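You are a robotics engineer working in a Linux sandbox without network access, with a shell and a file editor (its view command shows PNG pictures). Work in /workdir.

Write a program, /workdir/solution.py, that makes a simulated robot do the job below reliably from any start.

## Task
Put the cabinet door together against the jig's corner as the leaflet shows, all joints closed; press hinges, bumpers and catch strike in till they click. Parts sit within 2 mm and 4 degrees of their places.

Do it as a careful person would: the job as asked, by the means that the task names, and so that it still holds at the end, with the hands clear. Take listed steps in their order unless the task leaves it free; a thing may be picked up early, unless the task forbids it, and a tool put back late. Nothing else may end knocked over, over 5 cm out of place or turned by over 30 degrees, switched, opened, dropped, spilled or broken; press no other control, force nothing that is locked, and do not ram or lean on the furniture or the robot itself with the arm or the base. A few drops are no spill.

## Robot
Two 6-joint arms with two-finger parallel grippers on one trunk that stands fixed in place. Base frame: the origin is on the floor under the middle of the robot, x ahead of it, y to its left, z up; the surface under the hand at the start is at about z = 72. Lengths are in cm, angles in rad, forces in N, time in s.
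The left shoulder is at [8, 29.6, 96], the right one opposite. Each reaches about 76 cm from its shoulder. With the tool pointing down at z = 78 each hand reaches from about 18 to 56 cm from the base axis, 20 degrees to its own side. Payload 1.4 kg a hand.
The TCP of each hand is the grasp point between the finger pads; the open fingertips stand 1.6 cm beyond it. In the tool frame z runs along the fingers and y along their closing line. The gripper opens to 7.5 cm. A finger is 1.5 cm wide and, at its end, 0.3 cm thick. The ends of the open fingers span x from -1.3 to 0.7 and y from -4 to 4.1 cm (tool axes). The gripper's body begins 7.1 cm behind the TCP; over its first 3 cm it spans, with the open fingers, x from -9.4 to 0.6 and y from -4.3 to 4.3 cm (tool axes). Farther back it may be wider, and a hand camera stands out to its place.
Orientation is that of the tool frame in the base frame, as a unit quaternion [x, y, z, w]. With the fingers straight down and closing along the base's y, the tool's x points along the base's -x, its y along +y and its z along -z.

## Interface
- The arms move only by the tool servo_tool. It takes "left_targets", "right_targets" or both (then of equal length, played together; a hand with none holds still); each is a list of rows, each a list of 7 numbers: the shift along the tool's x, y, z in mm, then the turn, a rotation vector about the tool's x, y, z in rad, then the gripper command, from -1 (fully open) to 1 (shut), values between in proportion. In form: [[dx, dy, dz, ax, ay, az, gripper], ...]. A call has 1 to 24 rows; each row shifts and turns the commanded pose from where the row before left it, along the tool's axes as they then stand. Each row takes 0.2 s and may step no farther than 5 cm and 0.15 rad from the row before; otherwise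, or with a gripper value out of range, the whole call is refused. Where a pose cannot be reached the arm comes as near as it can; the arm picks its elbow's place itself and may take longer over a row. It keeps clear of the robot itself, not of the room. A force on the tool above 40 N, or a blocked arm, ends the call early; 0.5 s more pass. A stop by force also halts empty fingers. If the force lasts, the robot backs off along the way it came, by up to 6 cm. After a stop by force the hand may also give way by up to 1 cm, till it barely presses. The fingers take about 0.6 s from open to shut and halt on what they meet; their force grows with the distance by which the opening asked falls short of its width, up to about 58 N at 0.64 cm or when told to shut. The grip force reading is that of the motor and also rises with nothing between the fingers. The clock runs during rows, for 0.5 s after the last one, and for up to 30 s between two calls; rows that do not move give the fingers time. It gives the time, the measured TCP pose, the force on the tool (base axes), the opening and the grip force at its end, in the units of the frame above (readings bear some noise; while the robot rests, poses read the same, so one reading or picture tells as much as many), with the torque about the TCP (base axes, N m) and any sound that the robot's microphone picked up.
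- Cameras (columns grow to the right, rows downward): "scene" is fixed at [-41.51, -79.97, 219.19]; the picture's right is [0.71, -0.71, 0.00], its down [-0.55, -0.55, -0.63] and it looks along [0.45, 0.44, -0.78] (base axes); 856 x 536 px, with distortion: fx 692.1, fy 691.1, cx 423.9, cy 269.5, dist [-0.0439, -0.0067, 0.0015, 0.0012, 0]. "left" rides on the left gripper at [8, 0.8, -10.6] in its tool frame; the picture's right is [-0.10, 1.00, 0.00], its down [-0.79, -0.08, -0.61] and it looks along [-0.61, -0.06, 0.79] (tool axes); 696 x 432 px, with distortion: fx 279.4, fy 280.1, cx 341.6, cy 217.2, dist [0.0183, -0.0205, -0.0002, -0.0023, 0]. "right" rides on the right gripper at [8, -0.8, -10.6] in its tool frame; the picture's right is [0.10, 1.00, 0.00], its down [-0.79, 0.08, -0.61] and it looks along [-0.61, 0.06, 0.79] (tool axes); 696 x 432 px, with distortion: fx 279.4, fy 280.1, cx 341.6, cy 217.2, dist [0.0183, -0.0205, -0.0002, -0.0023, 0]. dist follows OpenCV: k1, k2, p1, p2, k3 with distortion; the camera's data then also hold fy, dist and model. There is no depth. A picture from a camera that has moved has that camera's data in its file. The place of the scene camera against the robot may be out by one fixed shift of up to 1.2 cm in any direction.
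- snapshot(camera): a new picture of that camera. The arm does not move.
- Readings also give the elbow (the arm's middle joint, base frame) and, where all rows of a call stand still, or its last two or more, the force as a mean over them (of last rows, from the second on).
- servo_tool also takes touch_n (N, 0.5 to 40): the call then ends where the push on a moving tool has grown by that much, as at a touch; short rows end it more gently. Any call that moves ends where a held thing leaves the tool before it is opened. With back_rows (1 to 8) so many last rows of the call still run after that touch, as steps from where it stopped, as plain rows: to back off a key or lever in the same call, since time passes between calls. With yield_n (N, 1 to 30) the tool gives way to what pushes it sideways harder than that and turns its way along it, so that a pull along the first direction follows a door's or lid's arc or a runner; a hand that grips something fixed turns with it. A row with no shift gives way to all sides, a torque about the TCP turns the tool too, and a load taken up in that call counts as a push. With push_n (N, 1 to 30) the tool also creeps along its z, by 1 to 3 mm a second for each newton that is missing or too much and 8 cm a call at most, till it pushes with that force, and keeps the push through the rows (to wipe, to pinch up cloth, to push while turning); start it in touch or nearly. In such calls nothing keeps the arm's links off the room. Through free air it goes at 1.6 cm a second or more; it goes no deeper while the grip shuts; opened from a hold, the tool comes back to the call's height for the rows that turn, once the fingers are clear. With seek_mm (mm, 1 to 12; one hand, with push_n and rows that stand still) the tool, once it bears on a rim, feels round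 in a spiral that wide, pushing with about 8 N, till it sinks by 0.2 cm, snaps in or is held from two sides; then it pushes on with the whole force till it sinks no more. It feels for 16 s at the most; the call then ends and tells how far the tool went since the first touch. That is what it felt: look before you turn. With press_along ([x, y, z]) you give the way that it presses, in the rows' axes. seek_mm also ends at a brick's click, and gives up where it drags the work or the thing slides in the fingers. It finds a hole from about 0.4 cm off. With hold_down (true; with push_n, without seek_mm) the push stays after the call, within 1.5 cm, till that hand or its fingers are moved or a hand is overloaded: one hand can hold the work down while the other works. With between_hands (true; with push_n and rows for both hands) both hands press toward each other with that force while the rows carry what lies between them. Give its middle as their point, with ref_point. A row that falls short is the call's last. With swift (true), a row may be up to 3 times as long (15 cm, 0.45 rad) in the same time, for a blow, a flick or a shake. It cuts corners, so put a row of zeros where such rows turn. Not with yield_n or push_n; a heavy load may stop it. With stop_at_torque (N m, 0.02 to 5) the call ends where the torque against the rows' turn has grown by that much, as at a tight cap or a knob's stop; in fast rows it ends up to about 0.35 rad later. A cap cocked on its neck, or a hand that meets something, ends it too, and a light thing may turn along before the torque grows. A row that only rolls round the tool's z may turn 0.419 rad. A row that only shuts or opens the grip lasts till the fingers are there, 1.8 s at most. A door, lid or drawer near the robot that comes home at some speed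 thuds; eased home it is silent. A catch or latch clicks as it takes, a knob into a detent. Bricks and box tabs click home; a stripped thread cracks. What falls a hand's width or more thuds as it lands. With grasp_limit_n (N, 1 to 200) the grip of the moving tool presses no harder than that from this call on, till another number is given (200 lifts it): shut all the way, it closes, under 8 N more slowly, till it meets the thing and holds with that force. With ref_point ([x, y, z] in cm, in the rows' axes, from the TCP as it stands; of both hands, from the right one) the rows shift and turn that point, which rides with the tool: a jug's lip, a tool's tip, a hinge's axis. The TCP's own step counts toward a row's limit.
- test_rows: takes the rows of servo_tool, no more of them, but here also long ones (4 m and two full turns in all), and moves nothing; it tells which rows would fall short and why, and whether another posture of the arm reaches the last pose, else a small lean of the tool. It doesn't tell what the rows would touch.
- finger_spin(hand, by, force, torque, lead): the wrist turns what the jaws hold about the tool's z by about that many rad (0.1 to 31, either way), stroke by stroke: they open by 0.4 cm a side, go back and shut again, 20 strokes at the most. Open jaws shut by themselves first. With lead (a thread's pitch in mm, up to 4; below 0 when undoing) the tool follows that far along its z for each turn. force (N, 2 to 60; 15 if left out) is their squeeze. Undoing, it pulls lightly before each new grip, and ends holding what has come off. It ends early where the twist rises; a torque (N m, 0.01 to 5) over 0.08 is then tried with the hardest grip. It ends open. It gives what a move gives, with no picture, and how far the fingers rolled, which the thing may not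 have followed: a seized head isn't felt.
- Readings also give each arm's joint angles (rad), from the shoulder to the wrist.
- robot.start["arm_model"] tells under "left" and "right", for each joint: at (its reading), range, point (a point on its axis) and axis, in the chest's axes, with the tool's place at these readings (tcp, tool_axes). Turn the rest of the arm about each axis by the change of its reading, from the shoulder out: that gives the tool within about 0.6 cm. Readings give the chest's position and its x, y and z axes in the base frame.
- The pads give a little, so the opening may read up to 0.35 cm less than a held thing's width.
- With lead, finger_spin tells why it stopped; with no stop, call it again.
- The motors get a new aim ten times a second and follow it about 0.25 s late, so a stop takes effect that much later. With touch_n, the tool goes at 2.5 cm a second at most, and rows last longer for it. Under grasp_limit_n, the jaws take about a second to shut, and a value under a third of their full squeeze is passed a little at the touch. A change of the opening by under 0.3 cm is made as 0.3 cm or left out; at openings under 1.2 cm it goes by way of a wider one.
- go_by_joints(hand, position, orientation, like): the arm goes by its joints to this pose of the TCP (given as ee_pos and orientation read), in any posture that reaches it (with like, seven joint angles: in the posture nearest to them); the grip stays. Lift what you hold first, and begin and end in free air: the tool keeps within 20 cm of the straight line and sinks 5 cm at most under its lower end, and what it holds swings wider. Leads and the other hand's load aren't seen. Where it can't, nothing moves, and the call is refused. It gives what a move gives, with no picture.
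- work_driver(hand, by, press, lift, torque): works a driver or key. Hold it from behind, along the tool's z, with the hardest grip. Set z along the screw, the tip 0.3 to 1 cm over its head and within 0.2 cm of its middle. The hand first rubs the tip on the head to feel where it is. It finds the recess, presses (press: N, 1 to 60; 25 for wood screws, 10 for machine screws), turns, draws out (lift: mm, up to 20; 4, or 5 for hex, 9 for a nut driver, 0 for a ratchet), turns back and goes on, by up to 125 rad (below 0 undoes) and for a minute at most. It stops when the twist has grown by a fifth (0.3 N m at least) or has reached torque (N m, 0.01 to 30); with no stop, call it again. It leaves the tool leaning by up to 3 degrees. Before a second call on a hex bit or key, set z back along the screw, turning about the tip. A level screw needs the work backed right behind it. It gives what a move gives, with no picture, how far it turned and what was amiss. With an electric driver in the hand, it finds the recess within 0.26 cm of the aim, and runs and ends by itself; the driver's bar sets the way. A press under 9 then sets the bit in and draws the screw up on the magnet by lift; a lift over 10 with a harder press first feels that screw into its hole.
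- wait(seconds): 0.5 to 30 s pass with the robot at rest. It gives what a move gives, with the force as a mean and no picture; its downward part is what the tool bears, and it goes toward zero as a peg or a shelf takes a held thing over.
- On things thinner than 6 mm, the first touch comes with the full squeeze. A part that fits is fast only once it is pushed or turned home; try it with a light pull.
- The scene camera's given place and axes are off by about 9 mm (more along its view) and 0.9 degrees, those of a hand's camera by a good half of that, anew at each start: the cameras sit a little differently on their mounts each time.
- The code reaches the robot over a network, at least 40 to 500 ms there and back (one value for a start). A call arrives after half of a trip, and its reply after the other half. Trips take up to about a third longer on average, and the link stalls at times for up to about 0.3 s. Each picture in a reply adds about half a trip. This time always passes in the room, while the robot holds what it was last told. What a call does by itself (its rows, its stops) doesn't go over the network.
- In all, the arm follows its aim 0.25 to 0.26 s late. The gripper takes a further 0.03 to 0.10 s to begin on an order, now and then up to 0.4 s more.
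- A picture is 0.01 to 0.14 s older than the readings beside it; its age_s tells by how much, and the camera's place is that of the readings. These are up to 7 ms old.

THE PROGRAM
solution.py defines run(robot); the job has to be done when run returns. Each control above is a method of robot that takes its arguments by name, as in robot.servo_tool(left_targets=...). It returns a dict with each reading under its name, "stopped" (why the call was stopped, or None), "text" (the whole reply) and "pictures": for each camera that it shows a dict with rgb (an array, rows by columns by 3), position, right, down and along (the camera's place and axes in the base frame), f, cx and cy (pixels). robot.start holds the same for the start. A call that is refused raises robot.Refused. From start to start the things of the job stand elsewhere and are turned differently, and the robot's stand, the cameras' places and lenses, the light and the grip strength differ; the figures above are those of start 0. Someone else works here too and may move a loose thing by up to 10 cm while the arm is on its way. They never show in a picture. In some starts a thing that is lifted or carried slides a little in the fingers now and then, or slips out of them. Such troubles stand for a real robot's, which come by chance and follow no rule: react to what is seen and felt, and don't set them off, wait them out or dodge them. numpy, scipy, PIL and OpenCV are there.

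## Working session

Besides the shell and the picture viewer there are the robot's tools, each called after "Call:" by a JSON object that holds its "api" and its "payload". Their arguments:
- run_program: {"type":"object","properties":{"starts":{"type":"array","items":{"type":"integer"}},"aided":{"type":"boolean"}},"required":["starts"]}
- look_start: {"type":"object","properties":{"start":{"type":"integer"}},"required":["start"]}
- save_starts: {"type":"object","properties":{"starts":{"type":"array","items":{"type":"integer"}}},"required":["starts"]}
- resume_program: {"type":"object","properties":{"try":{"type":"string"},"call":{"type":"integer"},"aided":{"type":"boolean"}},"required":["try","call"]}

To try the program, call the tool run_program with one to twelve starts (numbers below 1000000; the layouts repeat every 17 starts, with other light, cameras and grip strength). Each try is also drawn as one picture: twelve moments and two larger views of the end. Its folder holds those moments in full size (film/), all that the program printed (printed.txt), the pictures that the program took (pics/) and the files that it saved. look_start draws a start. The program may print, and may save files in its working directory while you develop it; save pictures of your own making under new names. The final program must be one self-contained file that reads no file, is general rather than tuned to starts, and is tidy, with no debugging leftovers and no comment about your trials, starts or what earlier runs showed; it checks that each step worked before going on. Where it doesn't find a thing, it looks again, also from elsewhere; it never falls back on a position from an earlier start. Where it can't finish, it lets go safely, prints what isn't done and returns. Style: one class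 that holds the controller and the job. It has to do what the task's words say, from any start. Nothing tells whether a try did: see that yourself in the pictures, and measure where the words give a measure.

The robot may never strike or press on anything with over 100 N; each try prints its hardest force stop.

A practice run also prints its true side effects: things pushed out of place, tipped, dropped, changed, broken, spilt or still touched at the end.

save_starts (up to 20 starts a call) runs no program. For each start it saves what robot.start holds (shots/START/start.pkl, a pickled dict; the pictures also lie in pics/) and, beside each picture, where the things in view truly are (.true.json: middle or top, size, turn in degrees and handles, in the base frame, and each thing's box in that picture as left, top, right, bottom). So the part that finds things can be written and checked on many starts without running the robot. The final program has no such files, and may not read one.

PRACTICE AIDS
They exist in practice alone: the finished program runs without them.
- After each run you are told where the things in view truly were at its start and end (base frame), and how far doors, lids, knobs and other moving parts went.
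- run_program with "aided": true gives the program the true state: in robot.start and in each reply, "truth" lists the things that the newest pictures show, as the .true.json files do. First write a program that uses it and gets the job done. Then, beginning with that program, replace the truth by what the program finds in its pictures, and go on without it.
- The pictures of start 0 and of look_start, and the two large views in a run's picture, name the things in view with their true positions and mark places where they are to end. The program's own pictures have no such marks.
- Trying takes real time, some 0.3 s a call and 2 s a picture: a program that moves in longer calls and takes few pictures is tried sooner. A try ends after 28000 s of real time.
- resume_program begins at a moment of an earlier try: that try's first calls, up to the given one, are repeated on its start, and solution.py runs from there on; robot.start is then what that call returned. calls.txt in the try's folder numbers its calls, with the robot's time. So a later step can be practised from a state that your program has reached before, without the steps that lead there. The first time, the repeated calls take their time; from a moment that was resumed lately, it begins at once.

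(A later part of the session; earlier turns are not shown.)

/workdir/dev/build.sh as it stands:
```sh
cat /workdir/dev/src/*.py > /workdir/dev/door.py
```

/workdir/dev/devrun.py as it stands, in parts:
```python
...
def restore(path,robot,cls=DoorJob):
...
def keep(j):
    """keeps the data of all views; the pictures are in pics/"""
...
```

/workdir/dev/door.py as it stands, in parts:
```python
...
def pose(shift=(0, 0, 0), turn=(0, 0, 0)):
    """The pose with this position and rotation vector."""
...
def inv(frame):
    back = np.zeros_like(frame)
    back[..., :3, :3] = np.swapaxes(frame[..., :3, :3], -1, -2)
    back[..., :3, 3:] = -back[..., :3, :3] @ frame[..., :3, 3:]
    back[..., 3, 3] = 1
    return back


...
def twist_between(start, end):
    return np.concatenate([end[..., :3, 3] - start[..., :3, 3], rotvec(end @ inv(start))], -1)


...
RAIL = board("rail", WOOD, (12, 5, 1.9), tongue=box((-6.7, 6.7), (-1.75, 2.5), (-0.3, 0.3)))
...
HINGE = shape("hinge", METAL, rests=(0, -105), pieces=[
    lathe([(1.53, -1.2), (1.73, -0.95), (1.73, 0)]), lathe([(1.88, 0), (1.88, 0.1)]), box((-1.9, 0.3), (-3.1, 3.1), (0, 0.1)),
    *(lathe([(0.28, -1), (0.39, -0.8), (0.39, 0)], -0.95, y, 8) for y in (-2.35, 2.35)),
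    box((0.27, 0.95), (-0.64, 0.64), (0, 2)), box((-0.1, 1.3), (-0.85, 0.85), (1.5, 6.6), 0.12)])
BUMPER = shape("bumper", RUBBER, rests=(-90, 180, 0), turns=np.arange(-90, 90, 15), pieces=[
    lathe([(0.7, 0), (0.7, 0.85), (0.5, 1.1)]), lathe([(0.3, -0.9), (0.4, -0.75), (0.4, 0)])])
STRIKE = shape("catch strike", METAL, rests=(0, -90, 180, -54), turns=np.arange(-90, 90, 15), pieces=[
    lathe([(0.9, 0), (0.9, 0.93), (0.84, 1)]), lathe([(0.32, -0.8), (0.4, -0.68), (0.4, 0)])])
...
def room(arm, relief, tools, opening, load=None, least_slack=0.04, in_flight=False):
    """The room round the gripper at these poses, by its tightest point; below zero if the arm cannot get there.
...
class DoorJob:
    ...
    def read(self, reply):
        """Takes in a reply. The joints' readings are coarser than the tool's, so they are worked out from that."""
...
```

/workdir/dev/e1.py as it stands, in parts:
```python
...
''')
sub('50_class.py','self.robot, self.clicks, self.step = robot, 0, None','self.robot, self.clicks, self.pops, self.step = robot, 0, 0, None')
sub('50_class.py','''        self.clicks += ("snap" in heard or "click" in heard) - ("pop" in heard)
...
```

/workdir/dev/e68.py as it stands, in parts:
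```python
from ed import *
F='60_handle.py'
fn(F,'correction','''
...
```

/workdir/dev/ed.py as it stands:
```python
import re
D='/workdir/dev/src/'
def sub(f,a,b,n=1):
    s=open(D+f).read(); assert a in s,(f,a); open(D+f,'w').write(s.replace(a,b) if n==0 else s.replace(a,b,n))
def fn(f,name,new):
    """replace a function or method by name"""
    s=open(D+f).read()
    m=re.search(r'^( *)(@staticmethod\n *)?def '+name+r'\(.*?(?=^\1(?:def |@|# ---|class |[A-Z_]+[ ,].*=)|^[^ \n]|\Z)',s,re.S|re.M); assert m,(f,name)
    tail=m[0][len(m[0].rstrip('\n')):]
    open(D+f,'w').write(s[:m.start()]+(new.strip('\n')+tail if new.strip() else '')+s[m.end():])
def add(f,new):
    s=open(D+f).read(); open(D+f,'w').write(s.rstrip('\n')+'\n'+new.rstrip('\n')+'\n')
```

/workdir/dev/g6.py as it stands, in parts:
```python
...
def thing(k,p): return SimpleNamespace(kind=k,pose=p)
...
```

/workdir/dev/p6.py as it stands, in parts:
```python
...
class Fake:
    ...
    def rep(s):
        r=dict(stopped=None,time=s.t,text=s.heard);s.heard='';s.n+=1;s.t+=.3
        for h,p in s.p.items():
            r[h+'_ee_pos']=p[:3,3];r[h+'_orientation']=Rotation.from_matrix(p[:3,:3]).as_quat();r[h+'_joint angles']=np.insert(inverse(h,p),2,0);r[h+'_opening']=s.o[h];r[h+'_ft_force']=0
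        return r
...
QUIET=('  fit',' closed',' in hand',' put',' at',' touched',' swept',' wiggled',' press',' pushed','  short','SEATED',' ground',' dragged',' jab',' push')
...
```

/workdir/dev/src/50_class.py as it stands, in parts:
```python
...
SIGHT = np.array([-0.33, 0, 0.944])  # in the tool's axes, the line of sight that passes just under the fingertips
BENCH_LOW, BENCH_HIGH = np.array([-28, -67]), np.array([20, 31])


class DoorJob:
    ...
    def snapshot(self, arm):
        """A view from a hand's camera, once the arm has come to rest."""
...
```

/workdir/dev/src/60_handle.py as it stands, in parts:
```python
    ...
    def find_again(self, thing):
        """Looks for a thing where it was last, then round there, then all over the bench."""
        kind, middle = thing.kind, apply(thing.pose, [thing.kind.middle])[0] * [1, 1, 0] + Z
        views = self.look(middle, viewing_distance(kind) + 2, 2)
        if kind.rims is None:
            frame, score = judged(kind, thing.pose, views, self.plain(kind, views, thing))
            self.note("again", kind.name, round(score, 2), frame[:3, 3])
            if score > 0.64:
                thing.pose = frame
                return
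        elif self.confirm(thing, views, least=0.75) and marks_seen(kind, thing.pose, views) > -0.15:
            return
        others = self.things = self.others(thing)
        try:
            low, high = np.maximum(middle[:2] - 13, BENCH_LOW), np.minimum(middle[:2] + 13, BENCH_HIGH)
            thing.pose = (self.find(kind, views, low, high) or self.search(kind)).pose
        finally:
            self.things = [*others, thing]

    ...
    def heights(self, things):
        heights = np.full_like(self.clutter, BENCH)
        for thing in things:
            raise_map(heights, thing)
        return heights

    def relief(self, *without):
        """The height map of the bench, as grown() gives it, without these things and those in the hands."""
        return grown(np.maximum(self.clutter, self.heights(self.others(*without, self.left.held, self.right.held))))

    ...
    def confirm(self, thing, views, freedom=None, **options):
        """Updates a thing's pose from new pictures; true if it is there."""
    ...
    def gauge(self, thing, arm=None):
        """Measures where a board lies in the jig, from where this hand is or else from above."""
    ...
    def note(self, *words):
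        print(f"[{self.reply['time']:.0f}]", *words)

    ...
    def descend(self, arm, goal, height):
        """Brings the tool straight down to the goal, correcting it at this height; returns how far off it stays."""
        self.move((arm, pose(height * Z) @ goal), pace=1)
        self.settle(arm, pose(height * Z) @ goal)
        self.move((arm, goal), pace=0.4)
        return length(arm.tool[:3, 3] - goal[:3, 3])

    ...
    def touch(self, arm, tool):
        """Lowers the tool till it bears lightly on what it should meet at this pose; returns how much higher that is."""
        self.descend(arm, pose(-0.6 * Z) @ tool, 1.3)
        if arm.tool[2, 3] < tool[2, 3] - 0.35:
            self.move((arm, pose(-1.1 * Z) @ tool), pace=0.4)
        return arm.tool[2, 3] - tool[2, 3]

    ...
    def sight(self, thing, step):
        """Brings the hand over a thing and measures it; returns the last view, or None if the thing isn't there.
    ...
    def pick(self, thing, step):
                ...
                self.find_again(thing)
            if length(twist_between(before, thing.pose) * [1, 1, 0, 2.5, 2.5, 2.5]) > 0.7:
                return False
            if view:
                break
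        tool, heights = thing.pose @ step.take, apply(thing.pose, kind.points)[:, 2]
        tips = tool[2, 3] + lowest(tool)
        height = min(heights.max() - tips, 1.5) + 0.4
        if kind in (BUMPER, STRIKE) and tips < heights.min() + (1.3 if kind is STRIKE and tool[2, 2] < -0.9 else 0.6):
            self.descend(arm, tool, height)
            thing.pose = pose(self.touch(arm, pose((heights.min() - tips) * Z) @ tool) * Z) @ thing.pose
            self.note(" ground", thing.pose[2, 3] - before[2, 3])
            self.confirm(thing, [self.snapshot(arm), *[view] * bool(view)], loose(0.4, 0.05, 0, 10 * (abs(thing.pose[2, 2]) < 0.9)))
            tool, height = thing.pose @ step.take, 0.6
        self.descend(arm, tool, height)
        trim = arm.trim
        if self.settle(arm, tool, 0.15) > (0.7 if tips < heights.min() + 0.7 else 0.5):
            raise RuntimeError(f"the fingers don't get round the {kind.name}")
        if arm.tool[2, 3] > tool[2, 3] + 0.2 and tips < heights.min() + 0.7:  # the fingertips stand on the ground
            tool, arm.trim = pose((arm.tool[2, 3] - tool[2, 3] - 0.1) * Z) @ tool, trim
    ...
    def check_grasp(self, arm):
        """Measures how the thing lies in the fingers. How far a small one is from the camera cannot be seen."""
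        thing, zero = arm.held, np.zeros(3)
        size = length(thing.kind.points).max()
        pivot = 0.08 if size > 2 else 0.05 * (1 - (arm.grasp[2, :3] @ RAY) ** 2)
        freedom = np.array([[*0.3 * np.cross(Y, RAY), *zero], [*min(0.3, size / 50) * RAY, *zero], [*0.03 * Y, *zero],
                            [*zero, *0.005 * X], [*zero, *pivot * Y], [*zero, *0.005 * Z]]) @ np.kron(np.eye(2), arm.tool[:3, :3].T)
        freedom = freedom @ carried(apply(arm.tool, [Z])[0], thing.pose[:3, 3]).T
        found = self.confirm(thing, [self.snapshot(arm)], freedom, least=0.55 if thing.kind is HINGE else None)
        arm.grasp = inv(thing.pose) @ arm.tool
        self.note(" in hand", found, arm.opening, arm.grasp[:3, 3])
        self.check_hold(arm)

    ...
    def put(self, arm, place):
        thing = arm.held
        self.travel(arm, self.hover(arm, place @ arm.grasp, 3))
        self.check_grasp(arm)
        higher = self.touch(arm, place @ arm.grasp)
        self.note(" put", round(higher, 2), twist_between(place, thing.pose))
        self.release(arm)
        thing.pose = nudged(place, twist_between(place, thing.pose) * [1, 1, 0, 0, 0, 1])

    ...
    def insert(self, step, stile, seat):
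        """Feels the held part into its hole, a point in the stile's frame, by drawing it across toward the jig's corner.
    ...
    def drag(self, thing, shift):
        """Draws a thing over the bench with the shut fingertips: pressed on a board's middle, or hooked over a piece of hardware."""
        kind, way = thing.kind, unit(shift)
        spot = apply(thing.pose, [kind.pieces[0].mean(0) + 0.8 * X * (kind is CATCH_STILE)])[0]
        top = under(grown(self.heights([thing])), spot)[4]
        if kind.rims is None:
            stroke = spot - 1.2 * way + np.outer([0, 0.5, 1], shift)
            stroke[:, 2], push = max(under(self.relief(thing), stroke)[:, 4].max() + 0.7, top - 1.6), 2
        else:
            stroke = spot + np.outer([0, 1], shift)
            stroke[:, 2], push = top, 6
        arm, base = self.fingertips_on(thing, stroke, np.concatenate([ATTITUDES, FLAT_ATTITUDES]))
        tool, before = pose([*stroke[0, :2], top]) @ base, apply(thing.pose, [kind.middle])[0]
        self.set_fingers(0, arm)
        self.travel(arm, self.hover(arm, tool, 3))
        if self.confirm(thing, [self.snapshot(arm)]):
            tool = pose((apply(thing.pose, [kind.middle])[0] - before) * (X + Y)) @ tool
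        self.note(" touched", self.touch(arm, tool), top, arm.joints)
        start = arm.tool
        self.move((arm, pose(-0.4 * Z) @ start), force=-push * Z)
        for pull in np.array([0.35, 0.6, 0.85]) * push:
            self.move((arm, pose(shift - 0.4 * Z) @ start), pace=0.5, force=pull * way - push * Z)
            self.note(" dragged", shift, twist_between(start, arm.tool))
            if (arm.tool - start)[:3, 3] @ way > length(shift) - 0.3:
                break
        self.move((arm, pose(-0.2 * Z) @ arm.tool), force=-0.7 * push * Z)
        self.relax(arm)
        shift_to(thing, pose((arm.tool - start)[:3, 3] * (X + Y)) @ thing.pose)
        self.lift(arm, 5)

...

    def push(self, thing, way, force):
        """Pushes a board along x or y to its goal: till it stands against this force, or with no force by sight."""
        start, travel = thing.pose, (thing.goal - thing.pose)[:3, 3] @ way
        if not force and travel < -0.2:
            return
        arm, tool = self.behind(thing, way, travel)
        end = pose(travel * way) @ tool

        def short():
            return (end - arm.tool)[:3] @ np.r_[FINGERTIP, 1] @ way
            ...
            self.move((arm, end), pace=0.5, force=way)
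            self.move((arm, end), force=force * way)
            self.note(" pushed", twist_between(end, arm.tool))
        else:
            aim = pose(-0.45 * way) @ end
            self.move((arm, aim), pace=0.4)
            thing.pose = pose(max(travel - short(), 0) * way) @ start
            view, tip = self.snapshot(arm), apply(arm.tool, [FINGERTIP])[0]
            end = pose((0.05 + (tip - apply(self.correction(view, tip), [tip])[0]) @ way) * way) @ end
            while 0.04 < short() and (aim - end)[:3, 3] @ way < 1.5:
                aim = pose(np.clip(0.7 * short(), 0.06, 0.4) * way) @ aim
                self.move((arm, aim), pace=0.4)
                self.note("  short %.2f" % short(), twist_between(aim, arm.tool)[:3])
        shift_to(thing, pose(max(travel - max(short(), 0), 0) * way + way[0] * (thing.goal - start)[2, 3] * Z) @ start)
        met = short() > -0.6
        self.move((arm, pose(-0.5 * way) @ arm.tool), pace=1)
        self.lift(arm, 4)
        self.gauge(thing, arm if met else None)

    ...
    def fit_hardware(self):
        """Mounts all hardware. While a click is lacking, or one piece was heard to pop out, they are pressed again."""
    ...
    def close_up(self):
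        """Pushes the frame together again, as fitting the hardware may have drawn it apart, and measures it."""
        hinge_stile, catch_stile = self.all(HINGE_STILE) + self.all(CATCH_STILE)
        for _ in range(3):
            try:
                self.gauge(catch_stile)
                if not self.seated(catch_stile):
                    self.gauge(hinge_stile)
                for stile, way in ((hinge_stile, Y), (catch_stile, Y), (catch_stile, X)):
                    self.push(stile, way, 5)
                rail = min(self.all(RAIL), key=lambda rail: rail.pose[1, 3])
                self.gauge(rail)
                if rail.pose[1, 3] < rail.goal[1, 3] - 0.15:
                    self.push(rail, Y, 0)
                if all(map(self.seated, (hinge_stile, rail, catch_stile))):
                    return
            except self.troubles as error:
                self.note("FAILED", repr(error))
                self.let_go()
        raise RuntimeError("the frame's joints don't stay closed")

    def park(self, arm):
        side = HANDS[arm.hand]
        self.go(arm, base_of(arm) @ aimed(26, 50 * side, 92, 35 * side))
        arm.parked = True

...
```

```bash
cd /workdir/dev; cat > e70.py <<'EOF'
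from ed import *
F='60_handle.py'
sub(F,'''    def push(self, thing, way, force):
        """Pushes a board along x or y to its goal: till it stands against this force, or with no force by sight."""''',
'''    def push(self, thing, way, force, further=0.05):
        """Pushes a board along x or y to its goal: till it stands against this force, or with no force by sight."""''')
sub(F,"end = pose((0.05 + (tip","end = pose((further + (tip")
sub(F,'''        self.gauge(thing, arm if met else None)''','''        side_on = thing.kind is RAIL and (arm.tool @ arm.mount)[1, 3] < thing.goal[1, 3] - 6
        self.gauge(thing, arm if met and not side_on else None)''')
sub(F,'''                if rail.pose[1, 3] < rail.goal[1, 3] - 0.15:
                    self.push(rail, Y, 0)
''','''                for further in (0.05, 0.15, 0.25):
                    if rail.pose[1, 3] < rail.goal[1, 3] - 0.12:
                        self.push(rail, Y, 0, further)
''')
sub(F,'''        """Looks for a thing where it was last, then round there, then all over the bench."""
''','''        """Looks for a thing where it was last, then round there, then all over the bench."""
        if self.reply["time"] > PATIENCE:
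            raise RuntimeError("too many attempts have failed")
''')
sub('50_class.py','''BENCH_LOW, BENCH_HIGH = np.array([-28, -67]), np.array([20, 31])
''','''BENCH_LOW, BENCH_HIGH = np.array([-28, -67]), np.array([20, 31])
PATIENCE = 4500  # seconds after which a step that fails is not begun anew
''')
sub(F,'''        self.note(" touched", self.touch(arm, tool), top, arm.joints)
''','''        self.touch(arm, tool)
''')
sub(F,'''        higher = self.touch(arm, place @ arm.grasp)
        self.note(" put", round(higher, 2), twist_between(place, thing.pose))
''','''        self.touch(arm, place @ arm.grasp)
        self.note(" put", twist_between(place, thing.pose))
''')
sub(F,'''        found = self.confirm(thing, [self.snapshot(arm)], freedom, least=0.55 if thing.kind is HINGE else None)
        arm.grasp = inv(thing.pose) @ arm.tool
        self.note(" in hand", found, arm.opening, arm.grasp[:3, 3])
''','''        self.confirm(thing, [self.snapshot(arm)], freedom, least=0.55 if thing.kind is HINGE else None)
        arm.grasp = inv(thing.pose) @ arm.tool
        self.note(" in hand", arm.opening, arm.grasp[:3, 3])
''')
EOF
python3 e70.py; sh build.sh; cat src/30_find.py
```

```text
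# ---------------------------------------------------------------- finding parts

CELL, MAP_LOW, MAP_HIGH = 0.125, np.array([-40, -90]), np.array([30, 50])


def under(relief, points):
    """What a map of the bench holds under these points."""
    cells = np.clip(np.round((points[..., :2] - MAP_LOW) / CELL).astype(int), 0, np.array(relief.shape[:2]) - 1)
    return relief[cells[..., 0], cells[..., 1]]


def overhead(views, colour, points):
    """The likeness to a material at these points, as a mean over the views; the nearer ones count more."""
    total, weights = np.zeros((2, *points.shape[:-1]), np.float32)
    for view in views:
        spots, seen = project(view, points)
        weight = 1 / ((points[seen] - np.float32(view.pose[:3, 3])) ** 2).sum(1)
        total[seen] += weight * likeness(sample(view.tones, spots[seen]), colour)
        weights[seen] += weight
    return total / (weights + 1e-5)


def footprint(image, low, cell, pieces, value=1):
    """Fills in the plan of convex pieces on a map that begins at low."""
    for piece in pieces:
        outline = cv2.convexHull(np.round((piece[:, 1::-1] - low[::-1]) / cell * 16).astype(np.int32))
        cv2.fillConvexPoly(image, outline, value, shift=4)
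    return image


def placed(kind, frame):
    return [apply(frame, piece) for piece in kind.pieces]


def standing_out(likely, plan):
    """For each place of the plan on the map, how much likelier its inside is than a band round it."""
    band = cv2.dilate(plan, np.ones((3, 3)), iterations=4) - plan
    return cv2.matchTemplate(likely, plan / plan.sum() - band / band.sum(), cv2.TM_CCORR)


def lying(kind, count):
    """The ways that a part can lie with its middle over the origin, at so many headings."""
    frames = []
    for rest in kind.rests:
        upright_and_round = len(kind.turns) > 2 and abs(rest[2, 2]) > 0.9
        centred = pose(-apply(rest, [kind.middle])[0] * (X + Y)) @ rest
        frames += list(turned(Z, np.linspace(0, 360, 1 if upright_and_round else count, False)) @ centred)
    return np.array(frames)


def proposals(kind, views, low, high, ground, count):
    """Rough poses on the ground, the best first, at which the kind's plan stands out from its surroundings."""
    radius = length(kind.points - kind.middle).max()
    cell = np.clip(radius / 25, 0.15, 0.3)
    size = int(radius / cell) + 8
    points = plane(low - size * cell, high + size * cell, cell, 0)
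    points[..., 2] = under(ground, points)
    height = 2 * kind.half[2] if kind.rims is not None else min(np.ptp(kind.points[:, 0]) / 2, 1.3)
    likely = overhead(views, kind.colour, points + np.float32(height * Z))
    likely[points[..., 2] > 3.5] = 0
    points = points[size:-size, size:-size]
    frames = lying(kind, int(8 * radius) + 4)
    best, which = np.full(points.shape[:2], -1.0), np.zeros(points.shape[:2], int)
    for index, frame in enumerate(frames):
        pieces = placed(kind, frame)[:1 if kind.rims is not None else None]
        plan = footprint(np.zeros((2 * size + 1,) * 2, np.float32), np.full(2, -size * cell), cell, pieces)
        score = standing_out(likely, plan)
        which[score > best] = index
        best = np.maximum(best, score)
    found = []
    for _ in range(count):
        at = np.unravel_index(best.argmax(), best.shape)
        found.append(pose(points[at]) @ frames[which[at]])
        best[length(points - points[at]) < max(2, np.ptp(kind.points[:, :2], axis=0).min())] = -1
    return found


def best_views(views, kind, frame, count=4):
    """The views that show the most of a part, and the largest."""
    def worth(view):
        return project(view, apply(frame, kind.points))[1].mean() ** 2 / length(view.pose[:3, 3] - frame[:3, 3])

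    return sorted(views, key=worth, reverse=True)[:count]


def in_front(piece):
    """The part of a convex piece, given in a camera's frame, that lies before the camera."""
    near, far = piece[piece[:, 2] <= 2, None], piece[piece[:, 2] > 2]
    return np.concatenate([far, *near + (far - near) * (2 - near[..., 2:]) / (far - near)[..., 2:]])


def masked(view, pieces):
    """The view with these convex pieces left out of what it shows clearly."""
    back = inv(view.pose)
    local = [in_front(piece) for piece in (apply(back, piece) for piece in pieces) if piece[:, 2].max() > 2]
    return SimpleNamespace(**{**vars(view), "clear": paint(view.clear.copy(), view, local, 0, margin=2)})


def zoomed(view, spot, cell, size):
    """The part of a view round a spot, so many pixels either way, at about so many cm a pixel."""
    scale = length(view.pose[:3, 3] - spot) / view.lens[0, 0] / cell
    corner = size - scale * pixels(view, apply(inv(view.pose), [spot]))[0]
    warp = np.array([[scale, 0, corner[0]], [0, scale, corner[1]], [0, 0, 1]])
    tones, clear = (cv2.warpAffine(image, warp[:2], (2 * size + 1,) * 2) for image in (view.tones, view.clear))
    return SimpleNamespace(pose=view.pose, lens=warp @ view.lens, distortion=view.distortion, tones=tones, clear=clear)


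def overlaps(kind, frames, shifts, views):
    """For each pose and each shift of it, from 0 to 1: how nearly the outline covers a patch of its material and no more."""
    spot = apply(frames[0], [kind.middle])[0]
    cell = max(0.09, length(kind.points - kind.middle).max() / 22)
    size, spare = 40, int(1.5 * length(shifts).max() / cell) + 2
    total, weights = np.zeros((2, len(frames), len(shifts)))
    for view in views:
        patch = zoomed(view, spot, cell, size + spare)
        clear = patch.clear.astype(np.float32)
        likely = likeness(patch.tones, kind.colour) * clear
        at = pixels(patch, apply(inv(view.pose), spot + shifts)) - size
        for i, frame in enumerate(frames):
            inside = paint(np.zeros_like(clear), patch, placed(kind, inv(view.pose) @ frame), 1)[spare:-spare, spare:-spare]
            band = cv2.dilate(inside, np.ones((3, 3)), iterations=5) - inside
            hit, stray, seen = (cv2.matchTemplate(image, part, cv2.TM_CCORR) / (inside.sum() + 1)
                                for image, part in ((likely, inside), (likely, band), (clear, inside)))
            ratio = hit / (stray + 0.8 * seen + 0.2)
            total[i] += sample(seen * (ratio + cv2.dilate(ratio, np.ones((3, 3)))) / 2, at)
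            weights[i] += sample(seen, at)
    return np.maximum(total, 0) / np.maximum(weights, 0.5)


def likely_poses(kind, views, guess, reach):
    """The four poses near a guess in which a piece of hardware best matches the pictures, then the best of its other rests."""
    middle = apply(guess, [kind.middle])[0]
    spot = np.r_[middle[:2], apply(guess, kind.points)[:, 2].min()]
    frames, steps = pose(spot) @ lying(kind, 30 if kind is HINGE else 16), np.linspace(-reach, reach, 25)
    shifts = grid(steps, steps, [0])
    scores = overlaps(kind, frames, shifts, best_views(views, kind, guess, 3))
    order = np.argsort(-scores.max(1))
    ranks = np.union1d(range(4), np.unique(frames[order, 2, 2].round(2), return_index=True)[1])
    return [pose(shifts[scores[i].argmax()]) @ frames[i] for i in order[ranks]]


def marks_seen(kind, frame, views):
    """From -1 to 1, how much darker a board's marks look than their mirror images across its long axis."""
    if not len(kind.marks):
        return 0
    spots, contrasts = apply(frame, [kind.marks, kind.marks * (2 * (kind.lengthwise + Z) - 1)]), [0]
    for view in views:
        pixel, seen = project(view, spots)
        dark, light = sample(view.tones, pixel)[..., 0] + 1.0
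        contrasts += list(((light - dark) / (light + dark))[seen.all(0)])
    return np.mean(np.clip(4 * np.array(contrasts), -1, 1))


def head_seen(frame, views):
    """From 0 to 1, how well the shading of the strike's head suits this pose: its top is even, unlike its side or its peg."""
    peg_up, spreads = frame[2, 2] < -0.5, []
    face = lathe([(radius, 0 if peg_up else 1) for radius in (0.1, 0.3, 0.5)], sides=12)
    plane_terms = face * (X + Y) + Z
    for view in views:
        spots, seen = project(view, apply(frame, face))
        if seen.all() and unit(view.pose[:3, 3] - frame[:3, 3]) @ frame[:3, 2] * (-1 if peg_up else 1) > 0.45:
            light = sample(view.tones, spots)[:, 0] + 10.0
            spreads.append((light - plane_terms @ linalg.lstsq(plane_terms, light)[0]).std() / light.mean())
    return np.interp(np.mean(spreads or 0), [0.035, 0.11], [0, 1] if peg_up else [1, 0])


def find_jig(views):
    """The jig's pose in the frame of the views, by its dark plate."""
    best, middle = (-1, None), pose([13.25, 15.25, 0])
    for level in (71.8, 72.6, 73.4):
        points = plane([5, -45], [80, 60], 0.3, level)
        likely = np.pad(overhead(views, PLATE, points), 80)
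        for frame in turned(Z, np.arange(-30, 31, 2)) @ middle:
            plan, low = np.zeros((161, 161), np.float32), np.full(2, -24)
            footprint(plan, low, 0.3, [apply(frame, box((-26.5, 0), (-30.5, 0), (0, 0)))])
            score = standing_out(likely, footprint(plan, low, 0.3, apply(frame, STRIPS), 0))
            if score.max() > best[0]:
                best = score.max(), pose(points.reshape(-1, 3)[score.argmax()]) @ frame
    return best_fit(JIG, pose(grid(*[[-0.4, 0.4]] * 3)) @ best[1], views, loose(1, 0.6, 0, 2), 0.8)


def find_wall(views):
    """The x at which the bench ends."""
    points = plane([5, -62], [40, 30], 0.25, BENCH)
    return points[(np.percentile(overhead(views, TABLE, points), 85, axis=1) > 0.5).sum(), 0, 0]


def wall_pieces(wall):
    return [grid([wall], [y, y + 10], [BENCH, 10, 30]) for y in range(-120, 70, 10)]


def clutter(views, things, wall):
    """A height map of whatever dark or metal stands on the bench: what no two pictures see past."""
    points = plane(MAP_LOW, MAP_HIGH, 2 * CELL, BENCH)
    inside = (points[..., 0] > -28) & (points[..., 0] < wall - 0.8) & (points[..., 1] < 30)
    white = [piece for thing in things if thing.kind.colour == WHITE for piece in placed(thing.kind, thing.pose)]
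    verdicts = []
    for view in views:
        solid = np.maximum(likeness(view.tones, METAL), likeness(view.tones, RUBBER)) > 0.4
        verdicts.append(np.where(solid, masked(view, white + wall_pieces(wall)).clear, 2 * view.clear))
    heights = np.full(inside.shape, BENCH, np.float32)
    for level in np.arange(0.2, 12, 0.5):
        column = np.float32(points[inside] * [1, 1, 0] + level * Z)
        votes = np.array([sample(verdict, project(view, column)[0], cv2.INTER_NEAREST) * project(view, column)[1]
                          for view, verdict in zip(views, verdicts)])
        solid, free = (votes == 1).sum(0), (votes == 2).sum(0)
        inside[inside] = (solid >= 2) & (free < np.maximum(2, solid / 3))
        heights[inside] = level + 0.5
    # Low specks, and blobs that lie mostly on known things, are screws, glare or those things themselves.
    known = footprint(np.zeros(inside.shape, np.uint8), MAP_LOW, 2 * CELL,
                      [piece for thing in things for piece in placed(thing.kind, thing.pose)])
    blobs, count = ndimage.label(ndimage.binary_dilation(heights > BENCH, iterations=2))
    labels = np.arange(count + 1)
    false = (ndimage.mean(cv2.dilate(known, np.ones((13, 13))), blobs, labels) > 0.5) | (ndimage.maximum(heights, blobs, labels) < 2)
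    heights[false[blobs] | ndimage.binary_dilation(known, iterations=3)] = BENCH
    # What is tall near the wall leans on it, as the leaflets do.
    heights[np.logical_or.accumulate((heights > 12) & (points[..., 0] > wall - 17))] = 30
    heights[points[..., 0] > wall] = 60
    return heights.repeat(2, 0).repeat(2, 1)


def tilted(frame):
    return frame[2, 2] < np.cos(0.04)


def resting(kind, frame, ground):
    """The pose in which a level board, let down from above this pose, comes to lie on what a height map shows."""
    spots = grid(*(np.linspace(0.2 - half, half - 0.2, int(5 * half)) for half in kind.half[:2]), [1])
    slope_x, slope_y, level = optimize.linprog(Z, -spots, -under(ground, apply(frame, spots)), bounds=(None, None)).x
    return pose((level + kind.half[2] - frame[2, 3]) * Z) @ frame @ pose(turn=np.arctan([slope_y, -slope_x, 0]))


def freedom_of(kind, frame):
    """How a part's pose may differ from the way that it was taken to lie."""
    if kind.rims is None:
        return loose(0.6, 0.3, 5, 10) if kind is HINGE else loose(0.5, 0.1, 0, 15)
    return loose(0.6, 0.4, 8, 3) if kind is PLANK or tilted(frame) else loose(0.6, 0, 0, 4)


def viewing_distance(kind):
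    return 18 + length(kind.points).max() / 2


def fitted(kind, guess, views, plain, freedom, reach):
    """The pose fitted from a guess, its score (about 1 for the real thing, below 0.5 for none) and the share of its edges seen.

    The plain views are the same ones without what looks like the part's material but is something else.
    """
    count = 3 if kind.rims is None else 6
    frame, share = fit_edges(kind, guess, best_views(views, kind, guess, count), freedom, reach)
    if kind.rims is not None:
        return frame, share, share
    cover = overlaps(kind, [frame], np.zeros((1, 3)), best_views(plain, kind, guess, count)).item()
    return frame, 1.45 * share ** 0.3 * cover ** 1.5, share


def judged(kind, guess, views, plain):
    """As fitted, but it also counts whether a board's marks are there and whether hardware lies as it mostly does."""
    frame, score, _ = fitted(kind, guess, views, plain, freedom_of(kind, guess), 0.5 if kind.rims is None else 0.8)
    if len(kind.marks):
        score *= 0.55 + 0.55 * marks_seen(kind, frame, best_views(views, kind, frame, 6))
    elif kind.rims is None and abs(frame[2, 2] - kind.rests[int(kind is HINGE), 2, 2]) > 0.3:
        score *= 0.86
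    if kind is STRIKE:
        score *= 0.62 + 0.38 * head_seen(frame, best_views(views, kind, frame, 3))
    return frame, score * (1.15 if kind is BUMPER else 1)


def exposed(thing, relief):
    """The thing's kind without those rims that lie against or under something else, and those pieces that are in a hole."""
    kind = SimpleNamespace(**vars(thing.kind))
    if kind.rims is not None:
        points = apply(thing.pose, kind.rims[:, 0])
        kind.rims = kind.rims[points[:, 2] > under(relief, points)[:, 2] + 0.1]
    elif thing.home:
        kind.pieces = [piece for piece in kind.pieces if piece[:, 2].max() > 0]
    return kind
```

```bash
cd /workdir/dev; cat > e71.py <<'EOF'
from ed import *
F='60_handle.py'
sub(F,'''        side_on = thing.kind is RAIL and (arm.tool @ arm.mount)[1, 3] < thing.goal[1, 3] - 6
''','''        side_on = thing.kind is RAIL and (arm.tool @ arm.mount)[1, 3] < -31.5  # the foot of its side then looks like its edge
''')
EOF
python3 e71.py; sh build.sh; cat > q8.py <<'EOF'
import sys; sys.argv=sys.argv[:1]
from devrun import *
real=DoorJob.insert
exec(open('p6.py').read())
DoorJob.insert=real; QUIET=('  fit',' closed',' swept',' wiggled',' touched',' at')
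j=restore('/workdir/runs/045_start139/ck_h2.pkl',None); j.robot=Fake(j);j.troubles=(RuntimeError,)
for a in j.arms: a.command=a.reading;a.trim*=0;a.held=None;a.asked=a.opening
j.read(j.robot.rep())
ot=DoorJob.touch
def t2(s,arm,tool):
    r=ot(s,arm,tool)
    if arm.held: print('touch',arm.held.pose[:3,3])
    return r
DoorJob.touch=t2
j.fit_hardware(); j.close_up()
EOF
timeout 500 python3 q8.py 2>&1 | cut -c1-200; grep CHECKP /workdir/runs/045_start139/printed.txt /workdir/runs/045_start121/printed.txt | grep "h[12]"; head -5 /workdir/runs/045_start139/calls.txt
cat > /workdir/solution.py <<'EOF'
import sys; sys.path.insert(0,'/workdir/dev')
from devrun import *
def run(robot):
    j=restore('/workdir/runs/045_start139/ck_h2.pkl',robot); keep(j)
    try:
        j.fit_hardware(); j.close_up()
        for a in j.arms: j.park(a)
    except (Exception,Late):
        traceback.print_exc(file=sys.stdout)
    print('\n'*40+'END',j.clicks,j.pops)
EOF
```

```text
  [0] plan catch strike r 23.3 = 11.8+0.2+11.3+0.0 GOAL [-21.2 -14.    2.3] 1.0 z [ 0.69  0.15 -0.71] [ 0.18  0.68 -0.71] cam -0.7 -0.7 w 1.8 1.1 
  [18]  ground 0.0
  [29]  in hand 1.7 [-0.72   0.     1.302]
  [42]  in hand 1.7 [-0.72   0.     1.302]
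touch [-21.254 -12.604   2.696]
  [48]  sticks out 0.563101285257614
  [65]  fingertips 1 [ 0.18  0.18 -0.97] 4.0
     static 25 N q3 1.39
  [81] plan bumper l inf = inf+2.7+inf+0.0 GOAL [-21.7  -2.5   1.9] 1.0 z [-0.5  -0.86  0.  ] [-0.  0.  1.] cam 0.0 0.0 w 1.4 0.6 
  [81] plan bumper l inf = inf+2.7+inf+0.0 GOAL [-21.7  -2.5   1.9] 1.0 z [ 0.93 -0.37  0.  ] [-0.  0.  1.] cam 0.0 0.0 w 1.4 0.6 
  [81] plan bumper r 31.5 = 2.0+0.0+1.4+28.0 stage [-14.  -18.6   1.9] 0.0 z [ 0.07  0.11 -0.99] [ 0.11  0.07 -0.99] cam -0.1 -0.1 w 1.4 1.9 
  [96]  ground 0.0
  [106]  in hand 1.2999999999999998 [1.267 0.    0.758]
  [114]  in hand 1.2999999999999998 [1.267 0.    0.758]
touch [-14.005 -18.604   1.919]
  [117]  put [-0.005 -0.004 -0.001 -0.     0.    -0.   ]
  [123] plan bumper l 20.0 = 2.8+2.1+15.1+0.0 GOAL [-21.7  -2.5   2.3] 1.0 z [ 0.53  0.3  -0.79] [-0.21 -0.77 -0.61] cam 0.6 -0.8 w 1.4 1.1 
  [148]  ground 0.0
  [159]  in hand 1.2999999999999998 [1.246 0.    1.18 ]
  [172]  in hand 1.2999999999999998 [1.246 0.    1.18 ]
touch [-22.426  -3.799   2.799]
  [179]  sticks out 0.6531040003008641
  [194]  fingertips 0 [-0.07 -0.25 -0.97] 3.7
     static 35 N q3 1.92
  [210] plan bumper r 33.2 = 3.1+0.2+1.6+28.3 stage [-14.  -18.6   1.9] 0.0 z [ 0.24 -0.1  -0.97] [ 0.13 -0.22 -0.97] cam -0.3 -0.3 w 1.4 1.9 
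  [232]  ground 0.0
  [243]  in hand 1.2999999999999998 [ 1.213  0.    -0.072]
  [250]  in hand 1.2999999999999998 [ 1.213  0.    -0.072]
touch [-14.005 -18.603   1.919]
  [254]  put [-0.005 -0.003 -0.001 -0.     0.    -0.   ]
  [259] plan bumper r 20.3 = 3.1+2.1+15.1+0.0 GOAL [-21.7 -25.5   2.3] 1.0 z [-0.3   0.53 -0.79] [-0.    0.79 -0.61] cam 0.6 -0.8 w 1.4 1.1 
  [273]  ground 0.0
  [284]  in hand 1.2999999999999998 [1.251 0.    1.181]
  [297]  in hand 1.2999999999999998 [1.251 0.    1.181]
touch [-21.752 -24.021   2.798]
  [304]  sticks out 0.6517461567339253
  [320]  fingertips 1 [-0.07  0.25 -0.97] 3.7
     static 31 N q3 1.80
  [356] SEATED catch stile [-0.74  0.    0.    0.    0.    0.  ]
  [365] SEATED catch stile [-0.74  0.    0.    0.    0.    0.  ]
  [375]  push hinge stile [0. 1. 0.] right cost 5.5 tool [ 0.308  0.185 -0.933] [-0.933  0.25  -0.259] aside 0 travel 0.00
  [393]  pushed [-0.24   3.347  0.924  0.086 -0.015  0.046]
  [410]  push catch stile [0. 1. 0.] right cost 2.9 tool [ 0.129  0.224 -0.966] [-0.866  0.5   -0.   ] aside 0 travel 0.00
  [422]  pushed [ 0.411  2.369  1.002  0.087 -0.022  0.024]
  [436]  push catch stile [1. 0. 0.] right cost 4.5 tool [ 0.259  0.483 -0.837] [-0.    -0.866 -0.5  ] aside 0 travel 0.74
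  [454]  pushed [ 3.234  0.268  1.701  0.029 -0.11  -0.044]
  [496] SEATED hinge stile [0. 0. 0. 0. 0. 0.]
  [496] SEATED hinge stile [0. 0. 0. 0. 0. 0.]
  [496] SEATED rail [0. 0. 0. 0. 0. 0.]
  [496] SEATED rail [0. 0. 0. 0. 0. 0.]
  [496] SEATED catch stile [0. 0. 0. 0. 0. 0.]
  [496] SEATED catch stile [0. 0. 0. 0. 0. 0.]
/workdir/runs/045_start139/printed.txt:CHECKPOINT h1 call 715 t 1433.3
/workdir/runs/045_start139/printed.txt:CHECKPOINT h2 call 874 t 1798.9
/workdir/runs/045_start121/printed.txt:CHECKPOINT h1 call 676 t 1295.8
/workdir/runs/045_start121/printed.txt:CHECKPOINT h2 call 764 t 1460.1
1 4.0 s servo_tool
2 5.6 s servo_tool
3 7.0 s wait
4 7.4 s snapshot
5 9.1 s wait
```

```bash
cd /workdir/dev; cat > e72.py <<'EOF'
from ed import *
F='60_handle.py'
sub(F,'''        if kind in (BUMPER, STRIKE) and tips < heights.min() + (1.3 if kind is STRIKE and tool[2, 2] < -0.9 else 0.6):
            self.descend(arm, tool, height)
            thing.pose = pose(self.touch(arm, pose((heights.min() - tips) * Z) @ tool) * Z) @ thing.pose
''','''        grounded = pose((heights.min() - tips) * Z) @ tool
        if (kind is BUMPER and tips < heights.min() + 0.6 or kind is STRIKE and tips < heights.min() + 1.3
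                and room(arm, self.relief(thing), pose(0.3 * Z) @ grounded, step.opening) > 0.12):
            self.descend(arm, tool, height)
            thing.pose = pose(self.touch(arm, grounded) * Z) @ thing.pose
''')
EOF
python3 e72.py; sh build.sh; timeout 500 python3 q8.py 2>&1 | cut -c1-200 | head -8
```

```text
  [0] plan catch strike r 23.3 = 11.8+0.2+11.3+0.0 GOAL [-21.2 -14.    2.3] 1.0 z [ 0.69  0.15 -0.71] [ 0.18  0.68 -0.71] cam -0.7 -0.7 w 1.8 1.1 
  [18]  ground 0.0
  [29]  in hand 1.7 [-0.72   0.     1.302]
  [42]  in hand 1.7 [-0.72   0.     1.302]
touch [-21.254 -12.604   2.696]
  [48]  sticks out 0.563101285257614
  [65]  fingertips 1 [ 0.18  0.18 -0.97] 4.0
     static 25 N q3 1.39
```

Call:
{"api": "resume_program", "payload": {"try": "045_start139", "call": 874}}

```text
start 139: the program ran to its end; ended at 2642 s after 403 calls; force stops 0; side effects: none; picture: runs/046_start139/film.png
truly, at the start (base frame, cm): hinge stile middle [52.5, 35.6, 72.9], turned 2.0 degrees; catch stile middle [47.9, 26.5, 72.9], turned 3.0 degrees; door rail middle [43.9, 45.7, 72.9], turned -95.0 degrees; door rail middle [63.2, 44.6, 72.9], turned -104.0 degrees; door plank middle [52.4, -17.3, 73.2], turned -4.0 degrees; door plank middle [47.7, -24.5, 73.2], turned 1.0 degrees; door plank middle [44.1, -31.8, 73.2], turned -1.0 degrees; cup hinge middle [75.8, -37.7, 73.1], turned -41.0 degrees; cup hinge middle [50.2, -40.2, 73.1], turned -87.0 degrees; press-in bumper middle [47.6, -3.1, 73.3], turned 150.0 degrees; catch strike middle [74.0, -23.3, 72.9], turned -67.0 degrees; press-in bumper middle [59.5, -35.8, 72.7], turned 161.0 degrees; leg socket middle [42.5, -53.5, 74.0], turned -97.0 degrees; leg socket middle [51.5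, -53.5, 74.0], turned -82.0 degrees; leg socket middle [42.5, -62.5, 74.0], turned -85.0 degrees; leg socket middle [51.5, -62.5, 74.0], turned -93.0 degrees
truly, at the end (base frame, cm): hinge stile middle [59.0, 5.0, 73.5], turned -90.0 degrees; catch stile middle [41.5, 5.0, 73.5], turned -90.0 degrees; door rail middle [50.2, 16.5, 73.5], turned -90.0 degrees; door rail middle [50.2, -6.5, 73.5], turned 90.0 degrees; door plank middle [54.7, 5.1, 73.5], turned 90.0 degrees; door plank middle [45.7, 5.1, 73.5], turned 90.0 degrees; door plank middle [50.2, 5.1, 73.5], turned 90.0 degrees; cup hinge middle [59.5, -3.0, 77.3], turned -90.0 degrees; cup hinge middle [59.5, 13.0, 77.3], turned -90.0 degrees; press-in bumper middle [40.5, 16.5, 74.6], turned 66.0 degrees; catch strike middle [40.5, 5.0, 74.5], turned -3.0 degrees; press-in bumper middle [40.5, -6.5, 74.6], turned -76.0 degrees; leg socket middle [42.5, -53.5, 74.0], turned -97.0 degrees; leg socket middle [42.5, -62.5, 74.0], turned -85.0 degrees; leg socket middle [51.5, -53.5, 74.0], turned -82.0 degrees; leg socket middle [51.5, -62.5, 74.0], turned -93.0 degrees
hor 0.84 [-0.04 -0.22  0.03 -0.05  0.05 -0.37]
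[2470]   fit hinge stile 0.9 0.9 [-0.05 -0.03  0.    0.    0.    0.  ] [ -2.8  -14.03   0.95]
[2470]  push hinge stile [0. 1. 0.] right cost 5.5 tool [ 0.31  0.19 -0.93] [-0.93  0.25 -0.26] aside 0 travel 0.03
[2496]  pushed [ 0.07  0.33  0.09  0.01 -0.01  0.01]
[2502]   anchor 0.81 [ 0.15  0.2   0.21 -0.13 -0.05 -0.05]
[2502]   fit hinge stile 0.64 0.64 [ 0.03 -0.26  0.    0.    0.    0.  ] [ -2.77 -14.26   0.95]
[2502]  push catch stile [0. 1. 0.] right cost 2.6 tool [-0.07  0.25 -0.97] [-0.97 -0.26 -0.  ] aside 0 travel 0.06
[2522]  pushed [ 0.06  0.01  0.05 -0.    0.   -0.  ]
[2528]   anchor 0.82 [-0.    0.02  0.06  0.03  0.38 -0.16]
[2528]   fit catch stile 0.83 0.83 [0.25 0.23 0.   0.   0.   0.  ] [-20.54 -13.77   0.95]
[2528]  push catch stile [1. 0. 0.] right cost 4.2 tool [ 0.26  0.48 -0.84] [-0.   -0.87 -0.5 ] aside 0 travel 0.29
[2546]  pushed [ 0.23 -0.34  0.08 -0.01 -0.   -0.01]
[2552]   anchor 0.85 [ 0.    0.    0.01  0.    0.36 -0.13]
[2552]   fit catch stile 0.43 0.43 [-0.28 -0.01  0.    0.    0.    0.05] [-20.53 -13.78   0.95]
[2572]   anchor 0.95 [ 0.2   0.11  0.07 -0.18  0.12 -0.21]
[2572]   anchor 0.67 [-0.16  0.09 -0.17 -0.24  0.05  0.02]
[2572]   consensus 0.41>0.85
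[2572]   fit catch stile 0.85 0.41 [ 0.19 -0.29  0.    0.    0.    0.02] [-20.06 -14.05   0.95]
[2594]   anchor 0.88 [ 0.11  0.23  0.04  0.15 -0.17 -0.07]
[2594]   anchor 0.93 [ 0.04 -0.16  0.27 -0.35  0.24 -0.24]
[2594]   consensus 0.57>0.57
[2594]   fit rail 0.57 0.57 [-0.13 -0.37  0.    0.    0.    0.  ] [-11.63 -25.97   0.95]
[2594]  push rail [0. 1. 0.] right cost 3.2 tool [-0.07  0.25 -0.97] [-0.97 -0.26 -0.  ] aside 0 travel 0.37
[2613]   anchor 0.87 [-0.04  0.01  0.03  0.03  0.48 -0.06]
[2616]   short 0.26 [ 0.01 -0.15 -0.07]
[2617]   short 0.19 [-0.01 -0.26 -0.06]
[2619]   short -0.10 [ 0.06 -0.12  0.13]
[2634]   anchor 0.89 [ 0.09  0.15  0.16 -0.51 -0.07 -0.07]
[2634]   anchor 0.79 [-0.04  0.04  0.01 -0.17  0.16  0.19]
[2634]   fit rail 0.86 0.86 [ 0.04 -0.    0.    0.    0.   -0.01] [-11.59 -25.6    0.95]
[2634] SEATED hinge stile [-0.02 -0.26  0.    0.    0.    0.1 ]
[2634] SEATED hinge stile [-0.02 -0.26  0.    0.    0.    0.1 ]
[2634] SEATED rail [-0.09 -0.    0.    0.    0.   -0.17]
[2634] SEATED rail [-0.09 -0.    0.    0.    0.   -0.17]
[2634] SEATED catch stile [ 0.19 -0.05  0.    0.    0.   -0.05]
[2634] SEATED catch stile [ 0.19 -0.05  0.    0.    0.   -0.05]








































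END 5 0
```

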